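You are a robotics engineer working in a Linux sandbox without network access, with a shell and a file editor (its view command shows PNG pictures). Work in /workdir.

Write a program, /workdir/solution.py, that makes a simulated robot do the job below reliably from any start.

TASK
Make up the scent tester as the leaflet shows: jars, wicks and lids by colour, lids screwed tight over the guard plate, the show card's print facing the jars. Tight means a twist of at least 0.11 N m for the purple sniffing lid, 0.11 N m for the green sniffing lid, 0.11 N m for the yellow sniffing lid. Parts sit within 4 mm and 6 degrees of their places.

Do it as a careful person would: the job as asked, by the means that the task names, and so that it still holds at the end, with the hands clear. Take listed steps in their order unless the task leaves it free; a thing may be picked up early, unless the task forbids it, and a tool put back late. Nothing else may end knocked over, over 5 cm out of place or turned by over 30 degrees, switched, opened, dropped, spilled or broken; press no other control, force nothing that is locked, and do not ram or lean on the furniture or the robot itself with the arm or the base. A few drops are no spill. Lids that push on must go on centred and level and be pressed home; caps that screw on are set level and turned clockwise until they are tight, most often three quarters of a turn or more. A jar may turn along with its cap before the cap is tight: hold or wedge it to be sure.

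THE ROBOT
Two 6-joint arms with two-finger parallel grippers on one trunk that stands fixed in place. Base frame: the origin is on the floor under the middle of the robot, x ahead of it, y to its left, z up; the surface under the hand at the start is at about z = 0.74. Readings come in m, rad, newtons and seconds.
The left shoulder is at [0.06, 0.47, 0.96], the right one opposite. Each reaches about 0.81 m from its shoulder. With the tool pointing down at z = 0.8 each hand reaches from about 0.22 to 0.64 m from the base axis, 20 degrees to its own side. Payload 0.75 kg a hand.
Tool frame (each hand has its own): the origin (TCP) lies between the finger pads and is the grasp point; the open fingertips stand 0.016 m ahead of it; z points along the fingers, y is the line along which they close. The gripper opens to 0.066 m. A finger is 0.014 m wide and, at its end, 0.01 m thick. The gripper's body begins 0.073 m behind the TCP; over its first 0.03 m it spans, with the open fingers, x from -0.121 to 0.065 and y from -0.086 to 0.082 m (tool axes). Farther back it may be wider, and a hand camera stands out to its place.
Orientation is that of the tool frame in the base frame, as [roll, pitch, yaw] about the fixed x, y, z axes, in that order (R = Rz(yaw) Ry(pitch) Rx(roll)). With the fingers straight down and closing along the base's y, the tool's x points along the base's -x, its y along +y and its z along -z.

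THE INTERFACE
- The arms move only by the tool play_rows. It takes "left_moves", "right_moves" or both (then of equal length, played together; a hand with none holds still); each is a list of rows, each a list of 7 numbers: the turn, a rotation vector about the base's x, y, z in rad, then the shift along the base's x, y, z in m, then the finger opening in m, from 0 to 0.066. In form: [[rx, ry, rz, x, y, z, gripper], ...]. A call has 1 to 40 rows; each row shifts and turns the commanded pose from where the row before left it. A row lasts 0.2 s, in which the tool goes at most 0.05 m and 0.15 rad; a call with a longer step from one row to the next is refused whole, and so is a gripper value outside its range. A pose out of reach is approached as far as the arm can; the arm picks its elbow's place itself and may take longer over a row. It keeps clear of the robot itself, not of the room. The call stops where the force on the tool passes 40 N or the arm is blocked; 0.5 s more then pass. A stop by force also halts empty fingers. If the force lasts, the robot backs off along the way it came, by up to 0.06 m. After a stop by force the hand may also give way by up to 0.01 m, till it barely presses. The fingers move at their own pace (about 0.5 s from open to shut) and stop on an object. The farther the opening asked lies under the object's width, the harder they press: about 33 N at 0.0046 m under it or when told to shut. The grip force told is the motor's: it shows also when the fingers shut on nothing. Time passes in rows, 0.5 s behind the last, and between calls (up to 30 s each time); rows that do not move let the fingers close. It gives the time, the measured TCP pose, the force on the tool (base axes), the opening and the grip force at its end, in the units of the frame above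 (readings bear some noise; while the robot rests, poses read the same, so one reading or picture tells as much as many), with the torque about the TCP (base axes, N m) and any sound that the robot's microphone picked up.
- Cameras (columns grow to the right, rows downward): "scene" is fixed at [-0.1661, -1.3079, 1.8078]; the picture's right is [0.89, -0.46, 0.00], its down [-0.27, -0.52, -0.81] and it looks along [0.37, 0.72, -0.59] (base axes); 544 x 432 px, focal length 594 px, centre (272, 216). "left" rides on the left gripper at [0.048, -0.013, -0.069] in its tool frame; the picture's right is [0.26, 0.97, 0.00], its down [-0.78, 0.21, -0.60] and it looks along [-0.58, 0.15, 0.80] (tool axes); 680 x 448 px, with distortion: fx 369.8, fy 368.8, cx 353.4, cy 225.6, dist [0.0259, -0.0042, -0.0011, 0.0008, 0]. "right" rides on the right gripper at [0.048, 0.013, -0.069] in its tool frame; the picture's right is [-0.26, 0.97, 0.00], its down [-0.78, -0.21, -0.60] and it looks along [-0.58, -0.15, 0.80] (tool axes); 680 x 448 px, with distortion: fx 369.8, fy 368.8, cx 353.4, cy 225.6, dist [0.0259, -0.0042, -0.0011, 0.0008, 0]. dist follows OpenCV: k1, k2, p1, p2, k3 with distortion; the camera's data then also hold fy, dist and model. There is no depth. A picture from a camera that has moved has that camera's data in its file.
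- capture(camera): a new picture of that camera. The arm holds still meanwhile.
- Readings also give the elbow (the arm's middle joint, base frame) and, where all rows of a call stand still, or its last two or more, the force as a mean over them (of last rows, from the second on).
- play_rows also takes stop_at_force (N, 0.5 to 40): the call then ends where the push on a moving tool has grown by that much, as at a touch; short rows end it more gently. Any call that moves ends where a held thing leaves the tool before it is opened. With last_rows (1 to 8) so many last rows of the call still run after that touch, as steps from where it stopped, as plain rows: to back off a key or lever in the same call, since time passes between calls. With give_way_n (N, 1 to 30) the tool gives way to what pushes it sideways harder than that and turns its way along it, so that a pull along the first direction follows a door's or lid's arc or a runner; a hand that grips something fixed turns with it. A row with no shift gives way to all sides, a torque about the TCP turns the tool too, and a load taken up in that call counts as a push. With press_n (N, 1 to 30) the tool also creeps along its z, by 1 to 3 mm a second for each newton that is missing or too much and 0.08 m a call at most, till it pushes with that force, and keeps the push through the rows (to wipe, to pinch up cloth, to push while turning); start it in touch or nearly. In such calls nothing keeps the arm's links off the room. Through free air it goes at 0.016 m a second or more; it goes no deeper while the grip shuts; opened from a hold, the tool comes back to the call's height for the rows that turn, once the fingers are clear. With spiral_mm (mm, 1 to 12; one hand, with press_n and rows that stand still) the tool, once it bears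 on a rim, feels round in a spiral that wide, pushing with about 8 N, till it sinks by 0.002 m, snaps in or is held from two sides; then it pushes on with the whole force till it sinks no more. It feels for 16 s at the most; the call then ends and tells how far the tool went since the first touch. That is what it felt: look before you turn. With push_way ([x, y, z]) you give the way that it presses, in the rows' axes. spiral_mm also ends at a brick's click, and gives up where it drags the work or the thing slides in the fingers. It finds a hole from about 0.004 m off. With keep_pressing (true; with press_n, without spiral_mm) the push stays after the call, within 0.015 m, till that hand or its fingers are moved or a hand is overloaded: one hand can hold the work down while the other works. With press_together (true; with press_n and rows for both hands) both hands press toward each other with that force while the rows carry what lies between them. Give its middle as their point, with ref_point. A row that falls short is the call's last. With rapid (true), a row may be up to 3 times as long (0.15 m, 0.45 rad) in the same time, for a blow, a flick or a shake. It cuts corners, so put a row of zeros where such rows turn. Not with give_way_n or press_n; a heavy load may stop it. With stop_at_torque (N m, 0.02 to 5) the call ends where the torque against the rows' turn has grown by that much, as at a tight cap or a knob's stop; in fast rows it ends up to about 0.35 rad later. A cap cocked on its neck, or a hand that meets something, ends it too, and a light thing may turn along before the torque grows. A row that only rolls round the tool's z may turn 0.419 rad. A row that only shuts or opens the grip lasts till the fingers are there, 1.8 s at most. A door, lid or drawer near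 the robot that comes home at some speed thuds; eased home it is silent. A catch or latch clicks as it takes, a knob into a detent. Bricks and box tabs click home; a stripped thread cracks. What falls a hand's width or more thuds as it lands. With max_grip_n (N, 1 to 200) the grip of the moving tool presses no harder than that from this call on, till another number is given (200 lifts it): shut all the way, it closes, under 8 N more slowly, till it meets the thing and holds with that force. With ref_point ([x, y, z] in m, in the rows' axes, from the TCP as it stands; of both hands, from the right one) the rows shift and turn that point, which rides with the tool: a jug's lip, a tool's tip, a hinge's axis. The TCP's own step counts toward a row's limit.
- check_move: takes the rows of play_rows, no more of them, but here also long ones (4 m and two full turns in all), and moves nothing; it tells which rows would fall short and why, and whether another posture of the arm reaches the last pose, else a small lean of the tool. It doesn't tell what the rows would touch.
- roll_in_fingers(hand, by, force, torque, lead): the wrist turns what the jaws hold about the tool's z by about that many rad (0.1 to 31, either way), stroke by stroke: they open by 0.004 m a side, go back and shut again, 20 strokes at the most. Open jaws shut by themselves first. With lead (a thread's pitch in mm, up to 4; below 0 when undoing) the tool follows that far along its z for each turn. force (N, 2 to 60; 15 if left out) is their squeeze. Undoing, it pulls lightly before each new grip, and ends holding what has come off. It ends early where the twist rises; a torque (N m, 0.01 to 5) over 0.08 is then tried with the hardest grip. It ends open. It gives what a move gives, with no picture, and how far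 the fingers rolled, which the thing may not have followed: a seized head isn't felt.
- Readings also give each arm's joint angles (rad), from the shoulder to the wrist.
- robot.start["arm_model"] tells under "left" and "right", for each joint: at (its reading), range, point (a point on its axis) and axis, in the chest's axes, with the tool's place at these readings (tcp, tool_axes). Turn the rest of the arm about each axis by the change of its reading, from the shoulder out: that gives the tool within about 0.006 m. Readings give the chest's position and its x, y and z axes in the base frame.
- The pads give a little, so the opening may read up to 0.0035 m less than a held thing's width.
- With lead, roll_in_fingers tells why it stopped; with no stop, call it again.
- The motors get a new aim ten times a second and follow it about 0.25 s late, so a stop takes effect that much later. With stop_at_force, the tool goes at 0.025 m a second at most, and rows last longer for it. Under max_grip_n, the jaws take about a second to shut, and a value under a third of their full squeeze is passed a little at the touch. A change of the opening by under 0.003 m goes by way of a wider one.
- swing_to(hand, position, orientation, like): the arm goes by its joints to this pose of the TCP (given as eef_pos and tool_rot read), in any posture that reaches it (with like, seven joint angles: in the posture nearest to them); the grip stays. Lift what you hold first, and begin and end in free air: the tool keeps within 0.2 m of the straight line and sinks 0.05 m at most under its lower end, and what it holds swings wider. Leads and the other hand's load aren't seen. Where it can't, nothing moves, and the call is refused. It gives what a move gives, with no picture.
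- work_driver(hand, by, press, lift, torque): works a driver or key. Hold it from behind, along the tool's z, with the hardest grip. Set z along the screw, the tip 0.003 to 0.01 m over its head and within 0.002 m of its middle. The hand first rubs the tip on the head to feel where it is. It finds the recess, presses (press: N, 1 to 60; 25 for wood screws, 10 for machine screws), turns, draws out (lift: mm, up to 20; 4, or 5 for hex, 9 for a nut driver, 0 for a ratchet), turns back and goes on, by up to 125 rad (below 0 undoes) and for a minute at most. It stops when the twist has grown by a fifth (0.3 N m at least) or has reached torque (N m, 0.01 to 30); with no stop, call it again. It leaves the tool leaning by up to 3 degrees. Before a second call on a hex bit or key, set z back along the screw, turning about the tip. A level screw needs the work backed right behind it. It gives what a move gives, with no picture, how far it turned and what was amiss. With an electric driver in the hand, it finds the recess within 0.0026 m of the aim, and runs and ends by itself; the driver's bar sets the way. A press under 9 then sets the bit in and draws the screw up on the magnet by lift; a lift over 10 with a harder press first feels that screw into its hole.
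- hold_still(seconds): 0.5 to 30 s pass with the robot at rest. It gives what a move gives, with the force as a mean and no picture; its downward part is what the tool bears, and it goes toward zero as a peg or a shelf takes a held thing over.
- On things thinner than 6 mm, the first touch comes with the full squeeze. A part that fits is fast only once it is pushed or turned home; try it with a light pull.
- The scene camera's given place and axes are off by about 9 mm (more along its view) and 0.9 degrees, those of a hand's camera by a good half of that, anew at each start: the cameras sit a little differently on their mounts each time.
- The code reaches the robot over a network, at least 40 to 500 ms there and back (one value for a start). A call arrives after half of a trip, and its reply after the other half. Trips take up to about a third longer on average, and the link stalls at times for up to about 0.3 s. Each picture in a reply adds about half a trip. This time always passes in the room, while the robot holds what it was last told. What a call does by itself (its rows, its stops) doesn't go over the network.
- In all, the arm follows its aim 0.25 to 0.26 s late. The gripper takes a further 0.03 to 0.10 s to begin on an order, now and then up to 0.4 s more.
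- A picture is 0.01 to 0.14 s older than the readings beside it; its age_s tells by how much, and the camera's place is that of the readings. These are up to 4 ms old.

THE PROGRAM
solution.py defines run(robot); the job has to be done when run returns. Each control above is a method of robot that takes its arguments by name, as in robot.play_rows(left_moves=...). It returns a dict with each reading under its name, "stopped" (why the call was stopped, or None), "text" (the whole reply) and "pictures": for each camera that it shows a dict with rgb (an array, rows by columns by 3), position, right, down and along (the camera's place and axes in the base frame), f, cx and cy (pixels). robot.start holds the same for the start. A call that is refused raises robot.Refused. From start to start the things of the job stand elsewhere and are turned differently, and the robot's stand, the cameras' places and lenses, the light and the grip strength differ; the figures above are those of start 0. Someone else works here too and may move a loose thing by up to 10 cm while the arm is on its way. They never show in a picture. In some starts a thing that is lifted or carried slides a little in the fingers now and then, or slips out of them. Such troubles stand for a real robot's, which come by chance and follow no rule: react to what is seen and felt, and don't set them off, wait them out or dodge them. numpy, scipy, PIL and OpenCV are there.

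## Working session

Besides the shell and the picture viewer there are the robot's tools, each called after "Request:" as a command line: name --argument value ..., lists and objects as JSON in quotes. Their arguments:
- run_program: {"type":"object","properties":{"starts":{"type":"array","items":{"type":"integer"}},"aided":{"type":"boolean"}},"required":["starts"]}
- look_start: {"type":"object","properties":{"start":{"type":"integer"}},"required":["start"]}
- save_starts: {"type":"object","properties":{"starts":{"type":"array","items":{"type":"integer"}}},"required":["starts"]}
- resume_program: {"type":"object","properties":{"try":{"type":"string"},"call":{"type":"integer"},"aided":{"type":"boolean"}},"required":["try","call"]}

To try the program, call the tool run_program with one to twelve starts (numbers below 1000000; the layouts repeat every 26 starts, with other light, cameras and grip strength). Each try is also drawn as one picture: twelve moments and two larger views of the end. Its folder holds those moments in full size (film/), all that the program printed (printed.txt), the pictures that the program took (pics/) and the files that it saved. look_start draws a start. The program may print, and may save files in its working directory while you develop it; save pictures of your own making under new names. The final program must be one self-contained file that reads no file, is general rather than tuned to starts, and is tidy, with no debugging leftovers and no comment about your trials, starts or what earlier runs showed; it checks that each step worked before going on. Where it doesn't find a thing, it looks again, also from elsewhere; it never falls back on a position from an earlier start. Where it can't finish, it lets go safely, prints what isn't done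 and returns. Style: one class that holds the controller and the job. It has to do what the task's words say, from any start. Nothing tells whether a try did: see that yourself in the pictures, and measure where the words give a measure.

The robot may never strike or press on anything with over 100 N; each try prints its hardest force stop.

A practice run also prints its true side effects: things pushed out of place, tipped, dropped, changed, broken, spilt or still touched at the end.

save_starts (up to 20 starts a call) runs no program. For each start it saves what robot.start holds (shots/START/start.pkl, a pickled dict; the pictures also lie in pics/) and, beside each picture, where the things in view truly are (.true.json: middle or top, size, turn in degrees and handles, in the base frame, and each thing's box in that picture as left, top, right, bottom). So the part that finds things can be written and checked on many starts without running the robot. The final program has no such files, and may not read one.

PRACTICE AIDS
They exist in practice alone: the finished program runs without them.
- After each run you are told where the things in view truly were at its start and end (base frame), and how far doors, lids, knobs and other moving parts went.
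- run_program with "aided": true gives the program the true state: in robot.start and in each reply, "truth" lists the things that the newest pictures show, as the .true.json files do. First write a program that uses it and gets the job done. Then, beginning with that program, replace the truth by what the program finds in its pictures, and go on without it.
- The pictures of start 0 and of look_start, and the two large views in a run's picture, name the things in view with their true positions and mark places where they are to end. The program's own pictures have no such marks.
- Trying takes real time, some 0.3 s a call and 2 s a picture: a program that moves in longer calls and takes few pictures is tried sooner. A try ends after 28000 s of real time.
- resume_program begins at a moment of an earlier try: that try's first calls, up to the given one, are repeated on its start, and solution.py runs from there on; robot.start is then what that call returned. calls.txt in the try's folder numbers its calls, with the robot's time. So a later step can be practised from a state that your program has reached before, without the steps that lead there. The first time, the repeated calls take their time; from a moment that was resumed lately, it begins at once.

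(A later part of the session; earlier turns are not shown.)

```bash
            change = change + np.linalg.solve(slope.T @ slope + np.diag(scale ** -2.0), slope.T @ errors[0] - change / scale ** 2)
            if sweep in (2, 3):
                free &= abs(change) > JOINT_STILL
                change = change * free
        return joints + change

    def error(self, hand, goal, point=(0, 0, 0)):
        return difference(goal @ shift(*point), self.tool(hand) @ shift(*point))

    def settle(self, hand, goal, point, tolerance, height=2.5 * MM, tries=4):
        """Brings a point of the tool to its place at goal, by as many corrections as it takes."""
        for _ in range(tries):
            error = self.error(hand, goal, point)
            if (norm(error[3:5]) < tolerance and abs(error[5]) < height
                    and norm(error[:2]) < 25 * tolerance and abs(error[2]) < 10 * tolerance):
                break
            self.follow(hand, [self.correction(hand, goal, point)], pace=0.015)
        if norm(self.error(hand, goal, point)[3:]) > 0.008:
            raise RuntimeError(f"the {hand} hand doesn't get to where it should")

    def slide(self, hand, goal, pace=0.012, free=True):
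        """Moves the tool to goal on a straight line."""
        start = self.tool(hand)
        count = int(norm(goal[:3, 3] - start[:3, 3]) / 0.015) + 1
        steps = difference(goal, start) * np.linspace(0, 1, count + 1)[1:, None]
        poses = motion(steps) @ start
        poses[:, :3, 3] = start[:3, 3] + steps[:, 3:]
        self.follow(hand, self.joints_for(hand, poses), pace, free)

    def relax(self, hand):
        """Takes back whatever push the arm's aim puts on the things that it touches."""
        arm = self.arms[hand]
        self.play(hand, [arm.joints - lags(arm.joints)[0] - arm.sag], rest=1)

    def fingers(self, hand, width, force=FULL_GRIP):
        self.arms[hand].width = width
        self.play(hand, [], rest=2 if force == FULL_GRIP else 5, max_grip_n=force)

    def travel(self, hand, goal):
        """Moves through free air to a tool pose, over whatever is in the way."""
        arm = self.arms[hand]
        end = np.clip(self.joints_for(hand, goal), JOINT_LOW - 0.07, JOINT_HIGH + 0.07)
        ends, points, ways = self.tool(hand, np.array([arm.joints, end])), self.moving_points(hand), []
        for height in (0, 0.85, 0.88, 0.92, 0.96, 1.0, 1.05):
            rise = height - ends[:, 2, 3]
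            raised = np.clip(self.joints_for(hand, shift(z=rise) @ ends), JOINT_LOW, JOINT_HIGH)[rise > 0.005]
            way = np.array([arm.joints, *raised, end])
            samples = np.vstack([np.linspace(a, b, int(abs(b - a).max() / 0.05) + 2) for a, b in zip(way, way[1:])])
            gaps = self.gaps(self.tool(hand, samples), points, arm.held, self.hand_cloud(OTHER[hand]))
            shortfall = (np.minimum(gaps[[0, -1]].min(0) - MM, 0.025) - gaps.min(0)).max()
            ways.append((shortfall, way))
            if shortfall <= 0:
                break
        way = min(ways, key=lambda entry: entry[0])[1]
        self.follow(hand, np.repeat(way[1:], 2, 0), pace=0.03 if arm.held else 0.04)

    def park(self, hand):
        goal = shift(0.25, 0.42 * SIDE[hand], 1.02) @ pointing_down(0, 0)
        if norm(self.error(hand, goal)[3:]) > 0.05:
            self.travel(hand, goal)
E
python3 - <<'E'
def sub(f,a,b):
    s=open('/workdir/dev/src/'+f).read(); assert s.count(a)==1,(f,a,s.count(a)); open('/workdir/dev/src/'+f,'w').write(s.replace(a,b))
f='e_seeing.py'
s=open('/workdir/dev/src/'+f).read()
a=s.index('    def others(self'); b=s.index('    def evidence(self')
s=s[:a]+'''    def others(self, ignored):
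        return [thing for thing in self.things.values() if thing.pose is not None and thing is not ignored]

    def bystanders(self, thing):
        return [other for other in self.others(thing) if other.kind != "neighbour"]

    def holder_of(self, thing):
        return next((hand for hand, arm in self.arms.items() if arm.held is thing), None)

    def loose_parts(self):
        return [part for part in self.parts if part.pose is not None and part.seat is None and not self.holder_of(part)]

    def visible_edges(self, thing, pose, view):
        """Indices of the edge samples that the view should show, and which of them lie before their own colour."""
        edges = thing.shape.edges
        eye = (inv(pose) @ view.camera)[:3, 3]
        sight = eye - edges.point
        index = np.flatnonzero(((sight * edges.front).sum(1) > 0) & ((sight * edges.back).sum(1) < 0))
        index = index[sample(view.open, pixels_of(view, pose, edges.point[index])) > 0.9]
        sight = sight[index] / norm(sight[index], axis=1, keepdims=True)
        across = np.cross(sight, edges.tangent[index])
        across *= np.sign((across * edges.inward[index]).sum(1, keepdims=True)) / (norm(across, axis=1, keepdims=True) + 1e-9)
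        beside = edges.point[index] - 1.5 * MM * across
        hidden, faint = np.zeros((2, len(index)), bool)
        for other in [thing] + self.bystanders(thing):
            local = np.eye(4) if other is thing else inv(other.pose) @ pose
            start, points = apply(local, [eye])[0], apply(local, beside)
            alike, solid = edges.colour[index] == other.colour, np.ones(len(index), bool)
            if other.kind == "jar" and thing.kind == "wick":
                inner = apply(local, edges.point[index])
                mouth = inner + (start - inner) * (JAR_TOP * MM - inner[:, 2:]) / (start[2] - inner[:, 2:])
                solid = norm(mouth[:, :2], axis=1) > (JAR_BORE - 0.5) * MM
            for number, piece in enumerate(other.shape.pieces):
                middle = piece.corners.mean(0) - start
                near = norm(np.cross(sight @ local[:3, :3].T, middle), axis=1) < norm(piece.half) + 0.002
                near &= (edges.piece[index] != number) if other is thing else True
                for flags, rows, limit in ((hidden, near & solid, 0.985), (hidden if other is thing else faint, near & alike, 9.0)):
                    if rows.any():
                        flags[rows] |= pierces(start, points[rows], piece, limit)
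        return index[~hidden], faint[~hidden]

    def fit(self, thing, views, start, spread, pivot=None, reaches=(14, 8, 4, 2.5, 2)):
        """Lays a thing's edges on those in the views. spread: how far it may turn and shift about pivot.

        Gives the pose, the number of edge samples that were met and expected, and the share of the two."""
        pivot = footing(start) if pivot is None else pivot
        edges, inner, step = thing.shape.edges, inv(pivot) @ start, np.zeros(6)
        for reach in reaches:
            pose, traces, expected = pivot @ motion(step) @ inner, [], 0
            for view in views:
                index, faint = self.visible_edges(thing, pose, view)
                if reach > 4 and (~faint).sum() >= 12:
                    index, faint = index[~faint], faint[~faint]
                expected += len(index) - 0.4 * faint.sum()
                if len(index):
                    local = inv(view.camera) @ pose
                    found, normals, good = trace_edges(
                        view, apply(local, edges.point[index]), edges.tangent[index] @ local[:3, :3].T,
                        edges.inward[index] @ local[:3, :3].T, np.where(faint, "plain", edges.colour[index]), reach)
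                    traces.append((view, apply(inner, edges.point[index[good]]), found[good], normals[good], index[good]))
            if not traces:
                return Record(pose=start, share=0.0, met=0, expected=0)
            for scale in (reach / 2, reach / 4, reach / 6, reach / 6):
                misses, slopes = [], []
                for view, points, found, normals, _ in traces:
                    local, moved = inv(view.camera) @ pivot, apply(motion(step), points)
                    seen = apply(local, moved)
                    misses.append(((found - project(view, seen)) * normals).sum(1))
                    pull = normals * view.focal / seen[:, 2:]
                    pull = np.c_[pull, -(pull * seen[:, :2]).sum(1) / seen[:, 2]] @ local[:3, :3]
                    slopes.append(np.c_[np.cross(moved - step[3:], pull), pull])
                miss, slope = np.concatenate(misses), np.vstack(slopes)
                weighted = slope.T / (1 + (miss / scale) ** 2) / max(1.0, scale) ** 2
                information = weighted @ slope + np.diag(spread ** -2.0)
                step = step + np.linalg.solve(information, weighted @ miss - step / spread ** 2)
        met = int((abs(miss) < 1.0).sum())
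        return Record(pose=pivot @ motion(step) @ inner, share=met / max(expected, met), met=met, expected=expected,
                      doubt=np.sqrt(np.diag(inv(information))), miss=miss, traces=traces)

'''+s[b:]
a=s.index('    def put(self')
s=s[:a]+'''    def put(self, thing, pose):
        """Notes where a thing is, and with it, whatever goes along."""
        thing.pose, hand = pose, self.holder_of(thing)
        if hand:
            self.arms[hand].grip = inv(self.tool(hand)) @ pose
        elif thing is self.base:
            for part in self.parts:
                if part.seat is not None:
                    part.pose = None if pose is None else pose @ part.seat
        elif thing.seat is not None:
            thing.seat = None if pose is None else inv(self.base.pose) @ pose
        elif thing.kind == "card" and pose is not None:
            self.things["holder"].pose = footing(pose, TABLE)

    def locate(self, thing, views, low=(0.29, -0.55), high=(0.8, 0.45)):
        """Seeks a thing on the table in these views; tells whether it was found."""
        if thing.kind == "leaflet":
            low, high = (0.6, -0.3), (0.9, 0.2)
        fits = []
        for number, rest in enumerate(thing.rests):
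            yaws = (-1.8, -1.35) if thing.kind == "leaflet" else (0, 2 * np.pi / (1 if number else thing.shape.symmetry))
            for pose in self.candidates(thing, views, rest, (*low, yaws[0]), (*high, yaws[1]), 5 if thing.kind == "leaflet" else 3):
                self.put(thing, pose)
                fits.append(self.fit(thing, views, pose, IN_HOLDER if thing.kind == "card" else ON_TABLE))
            best = max(fits, key=lambda fit: fit.met * fit.share, default=None)
            if best and best.share > 0.7 and best.met > 20:
                break
        found = best is not None and best.share > 0.35 and best.met > 20
        self.put(thing, best.pose if found else None)
        return found

    def survey_poses(self, hand, attempt):
        side, mount = SIDE[hand], self.arms[hand].mount
        aside = about((0.45, 0, 0), turn("z", (0, 0.35, -0.35)[attempt]))
        for (x, y), azimuth, tilt in (((0.44, 0.06), -0.6, 0.1), ((0.43, 0.27), -0.1, -0.1), ((0.6, 0.1), -0.8, 0.15),
                                      ((0.6, 0.26), 0.5, 0.15)):
            yield aside @ aimed(mount, pointing_down(azimuth * side, tilt), (x, y * side - 0.04, TABLE), 0.38)

    def survey(self):
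        """Looks over the table, from one place after another, till everything that stands on it is found."""
        sought = [self.base, self.things["card"], self.things["leaflet"]] + [
            part for kind in ("jar", "lid", "wick", "plate") for part in self.parts if part.kind == kind]
        sought = [thing for thing in sought if thing.seat is None and not self.holder_of(thing)]
        for attempt in range(3):
            views = []
            for hand in HANDS:
                if not self.arms[hand].held:
                    self.park(OTHER[hand])
                    for pose in self.survey_poses(hand, attempt):
                        self.travel(hand, pose)
                        views.append(self.look(hand))
            for thing in sought:
                if thing.pose is not None and thing.kind != "leaflet":
                    fit = self.fit(thing, views, thing.pose, IN_HOLDER if thing.kind == "card" else ON_TABLE)
                    self.put(thing, fit.pose if fit.share > 0.35 or fit.expected < 20 else None)
            if all([self.locate(thing, views) for thing in sought if thing.pose is None]):
                break
        for hand in HANDS:
            side, zone = SIDE[hand], self.things[hand + " neighbour"]
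            reaches = [(apply(part.pose, part.shape.corners)[:, 1] * side).max() + 0.05 for part in self.loose_parts()]
            reach = max(reaches + [0.3 if zone.pose is None else zone.pose[1, 3] * side])
            zone.pose = shift(0.55, reach * side, TABLE) @ np.diag([1, side, 1, 1])

    def watch(self, view):
        """Makes sure that the loose parts close to the camera are still at their places."""
        for part in self.loose_parts():
            colour, _, points = part.shape.fill[0]
            pixels = pixels_of(view, part.pose, points)
            bare = sample(view.open * (view.maps[colour] == 0), pixels).mean()
            if part.kind != "card" and bare > 0.7 and norm(part.pose[:3, 3] - view.camera[:3, 3]) < 0.3:
                if sample(self.evidence(part, view, colour), pixels).mean() < -0.7:
                    middle = part.pose[:2, 3]
                    self.locate(part, [view], middle - 0.13, middle + 0.13)
                    raise RuntimeError(f"the {part.name} isn't where it was")

    def sight(self, thing, view, spread=NEAR):
        """Measures a thing anew from close by, where it should be."""
        if thing.shape.symmetry == ROUND and thing.pose[2, 2] > 0.9:
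            spread = spread * (1, 1, 0.01, 1, 1, 1)
        fit = self.fit(thing, [view], thing.pose, spread)
        if fit.expected < 8:
            return
        if fit.share > 0.5:
            self.put(thing, fit.pose)
            return
        if not self.holder_of(thing):
            middle, thing.seat = thing.pose[:2, 3], None
            self.locate(thing, [view], middle - 0.13, middle + 0.13)
        raise RuntimeError(f"the {thing.name} isn't where it was")

    def second_view(self, hand):
        """A picture by a hand that looks on, placed by the base that it shows."""
        view = self.look(hand)
        fit = self.fit(self.base, [view], self.base.pose, OTHER_EYE)
        if fit.share > 0.5:
            view.camera = self.base.pose @ inv(fit.pose) @ view.camera
        return view

    def measure_held(self, hand, views):
        """Finds how the held thing lies in the fingers."""
        thing, pivot, fits = self.arms[hand].held, self.tool(hand) @ shift(z=PINCH), []
        for swing, x, z in [(0, 0, 0)] + list(product((0, -0.15, 0.15, -0.3, 0.3), (0, -0.005, 0.005), (0.002, 0.008))):
            start = pivot @ shift(x, 0, z) @ turn("y", swing) @ inv(pivot) @ thing.pose
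            fits.append(self.fit(thing, views, start, IN_FINGERS, pivot))
            if fits[-1].share > 0.8 - 0.005 * len(fits):
                break
        best = max(fits, key=lambda fit: fit.met * fit.share)
        if best.share < 0.45:
            raise RuntimeError(f"the {thing.name} can't be made out in the fingers")
        self.put(thing, best.pose)
'''
open('/workdir/dev/src/'+f,'w').write(s)
f='f_calib.py'
s=open('/workdir/dev/src/'+f).read()
s=s.replace('        base = self.things["base"]\n        spread','        base = self.base\n        spread').replace('self.things["base"]','self.base').replace('shift(*base.pose[:2, 3], TABLE) @ turn("z", heading(base.pose))','footing(base.pose, TABLE)')
a=s.index('    def calibration_postures')
s=s[:a]+'''    def viewpoints(self, hand, target, distances):
        """Tool poses, well within an arm's reach, from which its camera looks at a target."""
        azimuth, tilt, roll, distance = grid(np.linspace(-1.3, 1.3, 9), np.linspace(-0.5, 0.5, 6), np.linspace(-0.4, 0.4, 5), distances)
        orientations = turn("z", azimuth_from(hand, target) + azimuth) @ turn("x", roll) @ pointing_down(0, tilt)
        tools = aimed(self.arms[hand].mount, orientations, target, distance)
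        joints = self.joints_for(hand, tools)
        return tools[(joint_margin(joints) > 0.02) & (abs(joints[:, 3]) < 1.1)]

    def calibrate_arm(self, hand, attempt, sightings):
        """Adds an arm's sightings of the base, from well above everything; tells whether they all agree."""
        arm, overviews = self.arms[hand], list(self.survey_poses(hand, attempt))
        whites, visited, count, sizes = [], [arm.joints], 0, np.zeros(1)
        while count < 8 and len(visited) < 16 and sizes.max() < 25:
            if self.base.pose is not None:
                tools = self.viewpoints(hand, self.base.pose[:3, 3] + 0.02 * UP, (0.2, 0.25, 0.3))
                tools = tools[(tools[:, 2, 3] > 0.895) & (tools[:, 0, 3] < 0.5)]
                novelty = norm((self.joints_for(hand, tools)[:, None] - visited) * (2, 1.5, 1, 1, 1, 0.7), axis=2).min(1)
                self.travel(hand, tools[novelty.argmax() if count else novelty.argsort()[len(tools) // 4]])
            elif overviews:
                self.travel(hand, overviews.pop(0))
            else:
                break
            visited.append(arm.joints)
            sighting = self.see_base(hand, whites)
            if sighting:
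                sightings.append(sighting)
                sizes, count = self.solve_calibration(sightings), count + 1
        return count >= 6 and (sizes > 8).sum() <= 2 and sizes.max() < 25

    def calibrate(self):
        """Finds out where the tools and cameras of both arms truly are."""
        for attempt in range(3):
            sightings, self.base.pose = [], None
            for hand in HANDS[::-1 if attempt == 1 else 1]:
                self.park(OTHER[hand])
                if not self.calibrate_arm(hand, attempt, sightings):
                    break
            else:
                for arm in self.arms.values():
                    arm.calibrated = True
                return
        raise RuntimeError("the arms could not be calibrated on the base")
'''
open('/workdir/dev/src/'+f,'w').write(s)
E
cat > src/g_plan.py <<'E'

    # ------------------------------------------------------------ planning

    def hand_cloud(self, hand):
        return apply(self.tool(hand), hand_points(round(self.arms[hand].opening, 3))[:, :3])

    def moving_points(self, hand):
        arm = self.arms[hand]
        points = hand_points(round(max(arm.opening, arm.width), 3))
        if arm.held:
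            form = arm.held.shape
            load = apply(arm.grip, np.vstack([form.corners[::1 + len(form.corners) // 40], form.edges.point[::12]]))
            points = np.vstack([points, np.c_[load, np.zeros(len(load))]])
        return points

    def gaps(self, tools, points, ignored, other_hand=None):
        """For each tool pose, the room between its points and the table, each thing and the other hand."""
        cloud, margin = apply(tools, points[:, :3]), 0.045
        obstacles = [(apply(thing.pose, thing.shape.corners), partial(clearance, pose=thing.pose, pieces=thing.shape.pieces))
                     for thing in self.others(ignored)]
        if other_hand is not None:
            obstacles.append((other_hand, lambda near: cKDTree(other_hand).query(near)[0] - 0.012))
        gaps = np.full((len(tools), len(obstacles) + 1), margin - points[:, 3].max())
        gaps[:, 0] = (cloud[..., 2] - TABLE - points[:, 3]).min(1)
        lowest, highest = cloud.min(0), cloud.max(0)
        for column, (corners, distance) in enumerate(obstacles, 1):
            low, high = corners.min(0) - margin, corners.max(0) + margin
            some = np.flatnonzero(((highest > low) & (lowest < high)).all(1))
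            rows, near = np.nonzero(((cloud[:, some] > low) & (cloud[:, some] < high)).all(2))
            if len(rows):
                np.minimum.at(gaps[:, column], rows, distance(cloud[rows, some[near]]) - points[some[near], 3])
        return gaps

    def strain(self, hand, tools):
        """How awkward tool poses are for an arm; infinite where it can't reach them."""
        joints = self.joints_for(hand, tools)
        margin = joint_margin(joints)
        return np.where(margin > 0, 0.12 / (abs(margin) + 0.1) + 0.12 * joints[..., 3] ** 2 + 0.06 * joints[..., 5] ** 2, np.inf)

    def grasp_cost(self, hand, thing, tools, opening):
        """The cost of holding a thing with these tool poses, with the ways there and away."""
        cost = self.strain(hand, tools)
        for away in (backed_off(tools), shift(z=thing.guide + 1.5 * HOVER) @ tools):
            cost[joint_margin(self.joints_for(hand, away)) < -0.06] = np.inf
        rows = np.flatnonzero(np.isfinite(cost))
        for part in np.array_split(rows, len(rows) // 200 + 1) if len(rows) else []:
            gaps = np.minimum(*(self.gaps(backed_off(tools[part], back), hand_points(round(opening, 3)), thing)
                                for back in (0, 0.6 * BACK_OFF)))
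            crowding = ((0.011 - gaps[:, 1:]).clip(0) / 0.006) ** 2
            cost[part] += np.where(gaps.min(1) > 0.5 * MM, crowding.sum(1), np.inf)
        return cost

    def family_costs(self, hand, thing, pose, picking):
        """For each family of grasps, its best one on the thing at a pose, and that one's cost."""
        table = thing.grasps
        cost = np.full(len(table.cost), np.inf)
        for opening in set(table.opening):
            rows = (table.opening == opening) & (table.square | picking)
            cost[rows] = self.grasp_cost(hand, thing, pose @ table.pick[rows], opening) + table.cost[rows] * picking
        order = np.lexsort((cost, table.family))
        best = order[np.unique(table.family[order], return_index=True)[1]]
        return best, cost[best]

    def family_strains(self, hand, thing, poses):
        """For each of many poses of a thing, what each family of grasps costs at the least."""
        table = thing.grasps
        rows = np.flatnonzero(table.square)
        rows = rows[np.argsort(table.family[rows])]
        return self.strain(hand, poses[:, None] @ table.held[rows]).reshape(len(poses), -1, thing.shape.symmetry).min(2)

    def free_places(self, thing):
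        """Places on the table where a thing can be set down between two holds, and how cramped each is."""
        form = thing.shape
        x, y, yaw = grid(np.arange(0.35, 0.62, 0.03), np.arange(-0.33, 0.34, 0.03), np.arange(0, 2 * np.pi / form.symmetry, 0.53))
        poses = shift(x, y, TABLE) @ turn("z", yaw)
        points = apply(poses, form.edges.point[::4])
        room = np.min([clearance(points, other.pose, other.shape.pieces).min(1) for other in self.others(thing)], 0)
        usable = (room > 0.02) & (points[..., 0].min(1) > 0.32)
        return poses[usable], 20 * (0.045 - room[usable]).clip(0)

    def plan_by_table(self, thing, picks, places, best):
        """Improves on the best plan, if it can, by a stop on the table."""
        stops, cramped = self.free_places(thing)
        own = thing.grasps.cost[thing.grasps.square][np.unique(thing.grasps.family[thing.grasps.square], return_index=True)[1]]

        def totals(there):
            first = np.concatenate([picks[hand][1] + there[hand] for hand in HANDS], -1)
            second = np.concatenate([places[hand] + own + there[hand] for hand in HANDS], -1)
            return first.min(-1) + second.min(-1) + DETOUR, first.argmin(-1)
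        least = totals({hand: self.family_strains(hand, thing, stops) for hand in HANDS})[0] + cramped if len(stops) else []
        for count, stop in enumerate(np.argsort(least)[:120]):
            if best.cost <= least[stop] + 0.05 * count:
                break
            cost, choice = totals({hand: self.family_costs(hand, thing, stops[stop], False)[1] for hand in HANDS})
            if cost + cramped[stop] < best.cost:
                hand, family = HANDS[choice // len(own)], choice % len(own)
                best = Record(cost=cost + cramped[stop], hand=hand, grasp=picks[hand][0][family], stop=stops[stop], taker=None)
        return best

    def plan_by_air(self, thing, picks, places, best):
        """Improves on the best plan, if it can, by passing the thing from one hand to the other."""
        table = thing.grasps
        x, y, yaw = grid((0.36, 0.42), (-0.06, 0, 0.06), np.arange(0, 2 * np.pi, np.pi / 6))
        stops = shift(x, y, TABLE + 0.1) @ turn("z", yaw)
        squares = np.flatnonzero(table.square)[np.argsort(table.family[table.square])]
        there = {hand: self.family_strains(hand, thing, stops) for hand in HANDS}
        apart = norm(table.held[squares, None, :3, 3] - table.held[squares, :3, 3], axis=2) > 0.1
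        for hand in HANDS:
            other = OTHER[hand]
            costs = (picks[hand][1] + there[hand])[:, :, None] + (places[other] + table.cost[squares] + there[other])[:, None]
            totals = np.where(apart, costs.min(0) + DETOUR, np.inf)
            for given, taken in zip(*np.unravel_index(totals.argsort(None)[:1500], totals.shape)):
                if totals[given, taken] >= best.cost:
                    break
                stop = stops[costs[:, given, taken].argmin()]
                tools, points = stop @ table.held[squares[[given, taken]]], hand_points(OPEN)
                ways = backed_off(tools[1], np.array([[0], [BACK_OFF]]))
                room = self.gaps(ways, points, thing, apply(tools[0], points[:, :3])).min()
                if room > 0.008 and np.isfinite(self.grasp_cost(other, thing, tools[1:], OPEN)[0]):
                    best = Record(cost=totals[given, taken], hand=hand, grasp=picks[hand][0][given], stop=stop, taker=squares[taken])
        return best

    def plan(self, thing):
        """The hand and the grasp that take a part home, or to a stop on its way where it is grasped anew."""
        picks = {hand: self.family_costs(hand, thing, thing.pose, True) for hand in HANDS}
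        places = {hand: self.family_costs(hand, thing, self.goal(thing), False)[1] for hand in HANDS}
        hand = min(HANDS, key=lambda hand: (picks[hand][1] + places[hand]).min())
        costs = picks[hand][1] + places[hand]
        best = Record(cost=costs.min(), hand=hand, grasp=picks[hand][0][costs.argmin()], stop=None, taker=None)
        if best.cost > min(picks[hand][1].min() for hand in HANDS) + min(places[hand].min() for hand in HANDS) + DETOUR + 1:
            best = (self.plan_by_air if thing.kind == "card" else self.plan_by_table)(thing, picks, places, best)
        if not np.isfinite(best.cost):
            raise RuntimeError(f"no way was found to take the {thing.name} to its place")
        return best

    def plan_stroke(self, lid):
        """The hand that best turns a lid, and its tool poses through one clockwise stroke, from the lid's foot."""
        options = []
        for hand, tilt in product(HANDS, TILTS[(TILTS >= 0) & (TILTS < 0.7)]):
            azimuths = azimuth_from(hand, lid.pose[:3, 3]) + np.arange(2.5, -2.55, -0.1)
            stroke = shift(z=(10.5 + 3 * np.sin(tilt)) * MM) @ pointing_down(azimuths, tilt) @ shift(z=-PINCH)
            cost = self.grasp_cost(hand, lid, shift(*(self.base.pose @ lid.home)[:3, 3]) @ stroke, 0.056)
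            bounds = np.flatnonzero(np.diff(np.r_[0, cost < 1.6, 0])).reshape(-1, 2)
            options += [(40 / (end - start - 1) + (tilt / 0.45) ** 2 + cost[start:end].mean(), hand, stroke[start:end])
                        for start, end in bounds if end - start > 5]
        if not options:
            raise RuntimeError(f"no hand has room to turn the {lid.name}")
        return min(options, key=lambda option: option[0])[1:]

    def plan_onlooker(self, hand, thing):
        """A tool pose from which a free hand sees the face of the thing over its place, and the base as well."""
        goal = self.goal(thing)
        target = goal[:3, 3] + 0.045 * UP
        tools = self.viewpoints(hand, target, (0.24, 0.28, 0.32))
        tools = tools[self.gaps(tools, hand_points(OPEN), None, self.hand_cloud(OTHER[hand])).min(1) > 0.03]
        if not len(tools):
            raise RuntimeError(f"the {hand} hand has no room to look at the {thing.name}")
        sight = (tools @ self.arms[hand].mount)[:, :3, 3] - target
        distance = norm(sight, axis=1)
        facing = sight @ goal[:3, :3] @ thing.shape.face / distance
        merit = np.minimum(abs(facing), 0.6) + 0.1 * (facing > 0) - abs(sight[:, 2] / distance - 0.65) - 1.5 * distance
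        return tools[(merit - 0.1 * self.strain(hand, tools)).argmax()]
E
cat > src/h_handle.py <<'E'

    # ------------------------------------------------------------ handling

    def goal(self, part):
        """Where a part is let go."""
        return self.base.pose @ part.home @ shift(z=part.drop)

    def is_home(self, part):
        """Tells whether a part sits in its place; a lid may still have to be screwed down."""
        if part.seat is None:
            return False
        errors = difference(part.seat, part.home @ part.shape.alike)
        error = errors[abs(errors[:, 2]).argmin()]
        askew = norm(error[:2] if part.shape.symmetry == ROUND else error[:3])
        height = error[5] - np.clip(error[5], 0, part.drop if part.kind == "lid" else 0)
        return norm(error[3:5]) < 3.5 * MM and abs(height) < 3 * MM and (askew < 5.5 * DEG or part.kind == "wick")

    def grasp(self, hand, thing, grasp):
        """Goes to a thing, measuring it on the way, and shuts the fingers on it."""
        arm, table = self.arms[hand], thing.grasps
        pinch, planned = (0, 0, PINCH), thing.pose
        spread = OTHER_EYE if self.holder_of(thing) else IN_HOLDER if thing.kind == "card" else NEAR
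        arm.width = OPEN
        self.travel(hand, backed_off(thing.pose @ table.pick[grasp]))
        for distance in (0.022, 0.0):
            view = self.look(hand)
            self.sight(thing, view, spread)
            self.watch(view)
            if norm(difference(thing.pose, planned) * (1, 1, 1, 15, 15, 15)) > 0.15:
                raise RuntimeError(f"the {thing.name} has moved")
            arm.width = table.opening[grasp]
            goal = backed_off(thing.pose @ table.pick[grasp], distance)
            self.slide(hand, backed_off(goal, MM))
            self.settle(hand, goal, pinch, 1.2 * MM, 2 * MM + distance / 10, 3)
        self.fingers(hand, 0.0)
        if not -4.5 * MM < arm.opening - table.width[grasp] < 3 * MM or arm.opening < 0.5 * MM:
            raise RuntimeError(f"the fingers did not shut on the {thing.name}")
        thing.seat, arm.held, arm.grip, arm.gripped = None, thing, inv(table.held[grasp]), arm.opening

    def pick(self, hand, thing, grasp):
        self.park(OTHER[hand])
        self.grasp(hand, thing, grasp)
        self.slide(hand, shift(z=0.035) @ self.tool(hand))

    def release(self, hand):
        """Lets go and draws back."""
        arm = self.arms[hand]
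        self.relax(hand)
        arm.held = None
        self.fingers(hand, min(arm.opening + (0.009 if 0.005 < arm.opening < 0.012 else 0.016), OPEN))
        self.withdraw(hand)

    def withdraw(self, hand):
        tool = self.tool(hand)
        self.follow(hand, self.joints_for(hand, backed_off(tool, np.array([[0.008], [0.018], [0.033], [BACK_OFF]]))), 0.012)
        self.fingers(hand, OPEN)

    def best_spin(self, hand, place):
        """Of the ways in which the held thing fits a place, the handiest; None if there is none."""
        arm, thing = self.arms[hand], self.arms[hand].held
        cost = self.grasp_cost(hand, thing, place @ thing.shape.alike @ inv(arm.grip), arm.opening + 0.012)
        if thing.kind == "lid":
            cost += np.minimum(np.roll(cost, 2), 5)
        return thing.shape.alike[cost.argmin()] if np.isfinite(cost.min()) else None

    def set_down(self, hand, place=None):
        """Stands the held thing on the table, at the given place or else at a free one."""
        arm, thing = self.arms[hand], self.arms[hand].held
        places, cramped = self.free_places(thing)
        order = np.argsort(cramped + self.strain(hand, places[:, None] @ thing.shape.alike @ inv(arm.grip)).min(1))
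        for place in ([] if place is None else [place]) + list(places[order[:40]]):
            spin = self.best_spin(hand, place)
            if spin is not None:
                break
        else:
            raise RuntimeError(f"there is no room to set the {thing.name} down")
        self.travel(hand, shift(z=0.03) @ place @ spin @ inv(arm.grip))
        view = self.look(hand)
        self.watch(view)
        self.measure_held(hand, [view])
        home = place @ spin @ inv(arm.grip)
        self.settle(hand, shift(z=1.5 * HOVER) @ home, arm.grip[:3, 3], 2 * MM)
        self.slide(hand, shift(z=-0.003) @ home, pace=0.005, free=False)
        self.release(hand)
        thing.pose = footing(thing.pose, TABLE)
        self.sight(thing, self.look(hand))

    def hand_over(self, hand, plan):
        thing = self.arms[hand].held
        self.travel(hand, plan.stop @ inv(self.arms[hand].grip))
        self.grasp(OTHER[hand], thing, plan.taker)
        self.release(hand)
        self.park(hand)

    def line_up(self, hand, spin, aside):
        """Holds the thing just over its place, measuring both anew till they agree. Gives the tool's pose at home."""
        arm, thing = self.arms[hand], self.arms[hand].held
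        for _ in range(4):
            views = [self.look(hand)]
            self.sight(self.base, views[0])
            if thing.kind == "card":
                views.append(self.second_view(OTHER[hand]))
            self.measure_held(hand, views)
            home = shift(*aside) @ self.goal(thing) @ spin @ inv(arm.grip)
            above = shift(z=thing.guide + HOVER) @ home
            error = self.error(hand, above, arm.grip[:3, 3])
            self.settle(hand, above, arm.grip[:3, 3], (1.0 if thing.kind in ("jar", "wick") else 0.65) * MM, tries=5)
            if norm(error[3:5]) < 2 * MM and abs(error[5]) < 5 * MM and norm(error[:3]) < 1.5 * DEG:
                break
        return home

    def height_over(self, hand, home):
        return -self.error(hand, home, self.arms[hand].grip[:3, 3])[5]

    def lower(self, hand, home):
        """Sinks the held thing into its place, gently; tells whether it got there."""
        thing = self.arms[hand].held
        for height in (thing.guide - 0.007, -0.002, -0.006):
            self.slide(hand, shift(z=height) @ home, pace=0.005, free=False)
            if thing.kind == "lid":
                turns = about(self.goal(thing)[:3, 3], turn("z", np.linspace(0, -0.5, 5)[1:]))
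                self.follow(hand, self.joints_for(hand, shift(z=-0.002) @ turns @ home), free=False)
                thing.turned = 0.5
                return self.height_over(hand, home) < thing.guide / 2
            if self.height_over(hand, home) > thing.guide - 0.0035:
                return False
            if self.height_over(hand, home) < 0.002:
                return True
        return False

    def fit_in(self, hand):
        """Sets the held part in its place, lets go and checks that it sits there."""
        arm, thing = self.arms[hand], self.arms[hand].held
        spin = self.best_spin(hand, self.goal(thing))
        if spin is None:
            return self.set_down(hand)
        self.travel(hand, shift(z=thing.guide + 2.5 * HOVER) @ self.goal(thing) @ spin @ inv(arm.grip))
        if thing.kind == "card":
            self.travel(OTHER[hand], self.plan_onlooker(OTHER[hand], thing))
        for aside in np.array([(0, 0), (0, 0), (0, 0), (1, 0), (-1, 0), (0, 1), (0, -1)]) * MM:
            home = self.line_up(hand, spin, aside)
            if self.lower(hand, home):
                break
            self.slide(hand, shift(z=self.goal(thing)[2, 3] + thing.guide + 1.5 * HOVER - thing.pose[2, 3]) @ self.tool(hand))
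        else:
            raise RuntimeError(f"the {thing.name} won't go into its place")
        self.release(hand)
        thing.seat = thing.home @ shift(z=thing.drop if thing.kind == "lid" else 0) @ spin
        self.check_seat(OTHER[hand] if thing.kind == "card" else hand, thing)

    def check_seat(self, hand, part, spread=RELEASED):
        self.put(self.base, self.base.pose)
        view = self.look(hand)
        self.sight(self.base, view)
        self.sight(part, view, spread)
        if not self.is_home(part):
            raise RuntimeError(f"the {part.name} doesn't sit right")

    def wrist_torque(self, hand):
        """The torque against a clockwise turn, as the last joint's motor feels it."""
        return -np.dot(self.reply[hand + "_moment"], self.tool(hand)[:3, 2])

    def screw(self, lid):
        """Turns a lid clockwise, stroke by stroke, till two fresh holds in a row meet the twist of a tight lid."""
        hand, stroke = self.plan_stroke(lid)
        arm, firm = self.arms[hand], 0
        self.park(OTHER[hand])
        self.travel(hand, backed_off(shift(*lid.pose[:3, 3]) @ stroke[0], 0.03))
        while firm < 2:
            if lid.turned > 4 * 2 * np.pi:
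                lid.turned = 2 * 2 * np.pi
                raise RuntimeError(f"the {lid.name} doesn't get tight")
            self.check_seat(hand, lid, ON_THREAD)
            sinking = np.minimum(lid.turned + 0.1 * np.arange(len(stroke)), 4 * np.pi) / (2 * np.pi) * THREAD_PITCH * MM
            tools = shift(*self.goal(lid)[:2, 3], self.goal(lid)[2, 3] - sinking) @ stroke
            arm.width = 0.056
            if norm(self.error(hand, tools[0])[3:]) > 0.008:
                self.slide(hand, backed_off(tools[0], MM))
            self.settle(hand, tools[0], (0, 0, PINCH), 1.0 * MM, 1.5 * MM)
            self.fingers(hand, 0.0, LID_GRIP + np.clip(2 * (lid.turned - 5 * np.pi), 0, 12))
            if abs(arm.opening - lid.grasps.width[0]) > 3 * MM:
                raise RuntimeError(f"the fingers did not shut on the {lid.name}")
            done, met = 0, False
            while done < len(tools) - 1 and not met:
                part = tools[done + 1:done + (2 if firm and done < 6 else 4 if lid.turned > 3.5 * np.pi else 10)]
                self.follow(hand, self.joints_for(hand, shift(z=-MM) @ part), free=False)
                done, lid.turned, met = done + len(part), lid.turned + 0.1 * len(part), self.wrist_torque(hand) > TIGHT
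            firm = firm + 1 if met else 0
            self.relax(hand)
            self.fingers(hand, 0.056)
            if firm < 2:
                self.follow(hand, self.joints_for(hand, shift(z=2 * MM) @ tools[done - 1::-1]))
        self.withdraw(hand)
        self.check_seat(hand, lid, ON_THREAD)
        if lid.seat[2, 3] > (THREAD_END + 2.5) * MM:
            raise RuntimeError(f"the {lid.name} binds before it is down")
        lid.tight = True

    # ------------------------------------------------------------ the job

    def is_done(self, part):
        return self.is_home(part) and (part.tight or part.kind != "lid")

    def advance(self, part):
        """Takes the next step toward a part's being done."""
        hand = self.holder_of(part)
        if self.base.pose is None or any(one.pose is None for one in self.parts if one is part or one.lost):
            self.survey()
            if part.pose is None or self.base.pose is None:
                raise RuntimeError(f"the {(part if part.pose is None else self.base).name} is nowhere to be seen")
        elif hand:
            self.fit_in(hand)
        elif self.is_home(part):
            self.screw(part)
        else:
            plan = self.plan(part)
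            self.pick(plan.hand, part, plan.grasp)
            if plan.taker is not None:
                self.hand_over(plan.hand, plan)
            elif plan.stop is not None:
                self.set_down(plan.hand, plan.stop)

    def recover(self):
        """After a hitch: notes what has left the fingers, and gets the hands clear of the things."""
        for hand, arm in self.arms.items():
            if arm.held and arm.opening < arm.gripped - min(0.008, arm.gripped / 2):
                arm.held.pose, arm.held = None, None
            if arm.held and self.tool(hand)[2, 3] < 0.95:
                self.slide(hand, shift(z=0.03) @ self.tool(hand))
            elif not arm.held and self.tool(hand)[2, 3] < 0.95:
                self.release(hand)
            elif not arm.held and arm.width < OPEN:
                self.fingers(hand, OPEN)

    def work(self):
        self.take_over()
        self.calibrate()
        for part in self.parts:
            hitches, pending = 0, False
            for _ in range(20):
                if self.is_done(part) or hitches > 6:
                    break
                try:
                    if pending:
                        pending = False
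                        self.recover()
                    self.advance(part)
                except RuntimeError as hitch:
                    print(f"Hitch: {hitch}.")
                    hitches, pending = hitches + 1, True
            if not self.is_done(part):
                raise RuntimeError(f"the {part.name} could not be finished")

    def run(self):
        try:
            self.work()
        except RuntimeError as hitch:
            print(f"Giving up: {hitch}.")
        for hand in HANDS:
            self.park(hand)
        undone = [part.name for part in self.parts if not self.is_done(part)]
        print("Not done: " + ", ".join(undone) + "." if undone else "The scent tester is made up.")


def run(robot):
    ScentTester(robot).run()
E
sed -i 's/any(one.pose is None for one in self.parts if one is part or one.lost)/any(one.pose is None for one in self.parts)/' src/h_handle.py
python3 - <<'E'
s=open('/workdir/dev/hooks.py').read()
a=s.index("wrap('fit', _fit)"); b=s.index('def dump(s)')
s=s[:a]+'''PLAYS = []
def _play(s, r, pre, h, aims, **k):
    a = s.arms[h]
    if len(aims): PLAYS.append((s.robot.n, h, aims[-1], a.joints, a.held.kind if a.held else None, a.sag))
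def _follow(s, r, pre, h, W, pace=0.04, free=True):
    PLAYS[-1] += (W[-1], free, len(W))
def _wt(s, r, pre, h):
    lid = [t for t in s.parts if t.kind == 'lid' and not t.tight][0]; p = apply(inv(s.base.pose @ lid.home), apply(s.tool(h), [(0, 0, PINCH)]))[0] / MM
    return '%.2f turned %.1f g %.0f p %s' % (r, lid.turned, s.reply[h + '_finger_force'], p.round(1))
def tilt(T): return np.arcsin(-T[2, 0]) / DEG
wrap('fit', _fit); wrap('look', _look); wrap('play', _play); wrap('follow', _follow); wrap('wrist_torque', _wt)
wrap('see_base', lambda s, r, pre, h, w: '%s %s %s' % (h, bool(r), lastfit(s) if hasattr(s, 'last') else ''))
wrap('solve_calibration', lambda s, r, pre, x: str(r) if len(r) in (8, 16) or r.max() > 8 else '')
wrap('locate', lambda s, r, pre, t, *a: '%s %s %s' % (t.name, r, '' if t.pose is None else '%s %.0f up %.1f' % (t.pose[:3, 3] / MM, heading(t.pose) / DEG, t.pose[2, 2])))
wrap('sight', lambda s, r, pre, t, *a: '%s %s %s%s' % (t.name, lastfit(s), st(difference(t.pose, pre[t.name])), '' if t.seat is None else ' seat ' + st(as_step(inv(t.home) @ t.seat @ turn('z', -heading(t.seat))))))
wrap('measure_held', lambda s, r, pre, h, v: '%s %s %s' % (s.arms[h].held.name, lastfit(s), st(as_step(inv(s.tool(h) @ shift(z=PINCH)) @ s.arms[h].held.pose @ inv(pre[s.arms[h].held.name]) @ s.tool(h) @ shift(z=PINCH)))))
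wrap('settle', lambda s, r, pre, h, g, p, *a, **k: st(s.error(h, g, p)))
wrap('slide', lambda s, r, pre, h, g, **k: '%s Fz %.0f' % (st(s.error(h, g)), s.reply[h + '_force'][2]))
wrap('travel', lambda s, r, pre, h, g: '%s %s q%s' % (h, st(s.error(h, g)), s.arms[h].joints))
wrap('fingers', lambda s, r, pre, h, w, *a: '%.1f -> %.1f %.1fN' % (w / MM, s.arms[h].opening / MM, s.reply[h + '_finger_force']))
wrap('lower', lambda s, r, pre, h, home: '%s %s %.1f' % (s.arms[h].held.name, r, s.height_over(h, home) / MM))
wrap('plan', lambda s, r, pre, t: '======== %s %s cost %.1f %s tilt %.0f w %.0f sq %s' % (t.name, r.hand, r.cost, 'direct' if r.stop is None else 'table' if r.taker is None else 'air', tilt(t.grasps.held[r.grasp]), t.grasps.width[r.grasp] / MM, t.grasps.square[r.grasp]))
wrap('plan_stroke', lambda s, r, pre, t: '======== %s %s n %d tilt %.0f' % (t.name, r[0], len(r[1]), tilt(r[1][0])))
def _adv(s, r, pre, part):
    pickle.dump(PLAYS, open('plays.pkl', 'wb')); pickle.dump(dump(s), open('ck_%04d.pkl' % s.robot.n, 'wb'))
    return 'CK %s done %s cpu %.0f' % (part.name, s.is_done(part), time.process_time())
wrap('advance', _adv); wrap('recover', lambda s, r, pre: 'ok'); wrap('calibrate', lambda s, r, pre: _adv(s, r, pre, s.parts[0]))
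'''+s[b:]
s=s.replace("if k not in ('shape', 'grasps', 'pose', 'seat', 'guide')","if k in ('turned', 'tight')").replace("vars(t).update(c.get('extra', {}).get(n, {}))","vars(t).update({k: v for k, v in c.get('extra', {}).get(n, {}).items() if k in ('turned', 'tight')})")
s+='''def guarded(robot, f):
    try: f()
    except Exception: log(traceback.format_exc()); print(traceback.format_exc()[-400:])
    pickle.dump(PLAYS, open('plays.pkl', 'wb')); print(robot.n, 'calls', robot.pics, 'pics', 'cpu %.0f' % time.process_time())
def run(robot):
    robot = Counting(robot); guarded(robot, ScentTester(robot).run)
'''
open('/workdir/dev/hooks.py','w').write(s)
s=open('/workdir/dev/rv.py').read()
s=s.replace("    j.arms={h","    j.parts=[t for t in j.things.values() if t.grasps]; j.base=j.things['base']\n    j.arms={h").replace("i=j.visible_edges(t,P,w);","i=j.visible_edges(t,P,w)[0];")
s=s.replace("return state(c['arms'],{n:v[0] for n,v in c['things'].items()},{n:v[1] for n,v in c['things'].items()})","return state(c['arms'],c['poses'],c['seats'])")
open('/workdir/dev/rv.py','w').write(s)
s=open('/workdir/dev/t_plan.py').read()
a=s.index('def goals():')
s=s[:a]+'''def tilt(T): return round(np.arcsin(-T[2,0])/DEG)
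if __name__=='__main__':
  for s in (range(26) if len(sys.argv)<2 else map(int,sys.argv[1:])):
    j=scene(s); out=[]; t0=time.time()
    for th in j.parts:
        n=th.name; txt=n[0]+n.split()[-1][0]+':'
        for k in range(3):
            try: p=j.plan(th)
            except RuntimeError: txt+='FAIL'; break
            txt+='%s%d%s%s'%(p.hand[0].upper(),tilt(th.grasps.held[p.grasp]),'n' if th.grasps.width[p.grasp]<.035 and th.kind!='wick' and th.kind!='card' else '','' if th.grasps.square[p.grasp] else 's')
            if p.taker is not None: txt+='~%d(%.0f)'%(tilt(th.grasps.held[p.taker]),p.cost); break
            if p.stop is None: txt+='(%.0f)'%p.cost; break
            txt+='>'; th.pose=p.stop
        th.pose=j.base.pose@th.home
        if th.kind=='lid':
            try: h,S=j.plan_stroke(th); txt+='@%s%d/%d'%(h[0].upper(),tilt(S[0]),len(S))
            except RuntimeError: txt+='@FAIL'
        out.append(txt)
    print(s,' '.join(out[:7] if 0 else out),'%.0fs'%(time.time()-t0),flush=True)
'''
open('/workdir/dev/t_plan.py','w').write(s.replace('j.others()','j.others(None)'))
E
python3 t_plan.py 0 4 17 25 12
```

```text
0 pj:L38(4) gj:R30(3) yj:L7>R7(1) pw:L23(2) gw:L52(6) yw:L7>R7(1) pp:R7ns>R7(1) pl:R7(1)@R7/29 gl:R0(0)@R0/51 yl:R0(0)@R0/51 cc:R7(1) 7s
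4 pj:L30n(5) gj:L23(3) yj:L38(4) pw:L30(3) gw:L23(2) yw:L7(2) pp:L23ns>L15(1) pl:R0(1)@R0/51 gl:R7(1)@R7/31 yl:R23(1)@L7/25 cc:R52s~23(12) 6s
17 pj:L52n(9) gj:L23(3) yj:L0>R23(2) pw:L15(2) gw:L23(2) yw:L38(3) pp:L30ns>R30(2) pl:R0(0)@R0/51 gl:R7(1)@R0/51 yl:R15(1)@R15/19 cc:R-22~23(6) 5s
25 pj:L52n(9) gj:L30(3) yj:L30>R15(2) pw:L15(2) gw:L30(3) yw:R30(3) pp:R30(6) pl:R0(0)@R0/51 gl:R7(0)@R0/51 yl:R0(1)@R0/51 cc:R0s~30(6) 5s
12 pj:L23(2) gj:L23(2) yj:L7>R0(1) pw:L7(2) gw:L15(2) yw:L30(3) pp:L38ns>R7(1) pl:R23(1)@L7/29 gl:R7(1)@R15/23 yl:R0(1)@R0/51 cc:R23(2) 6s
```

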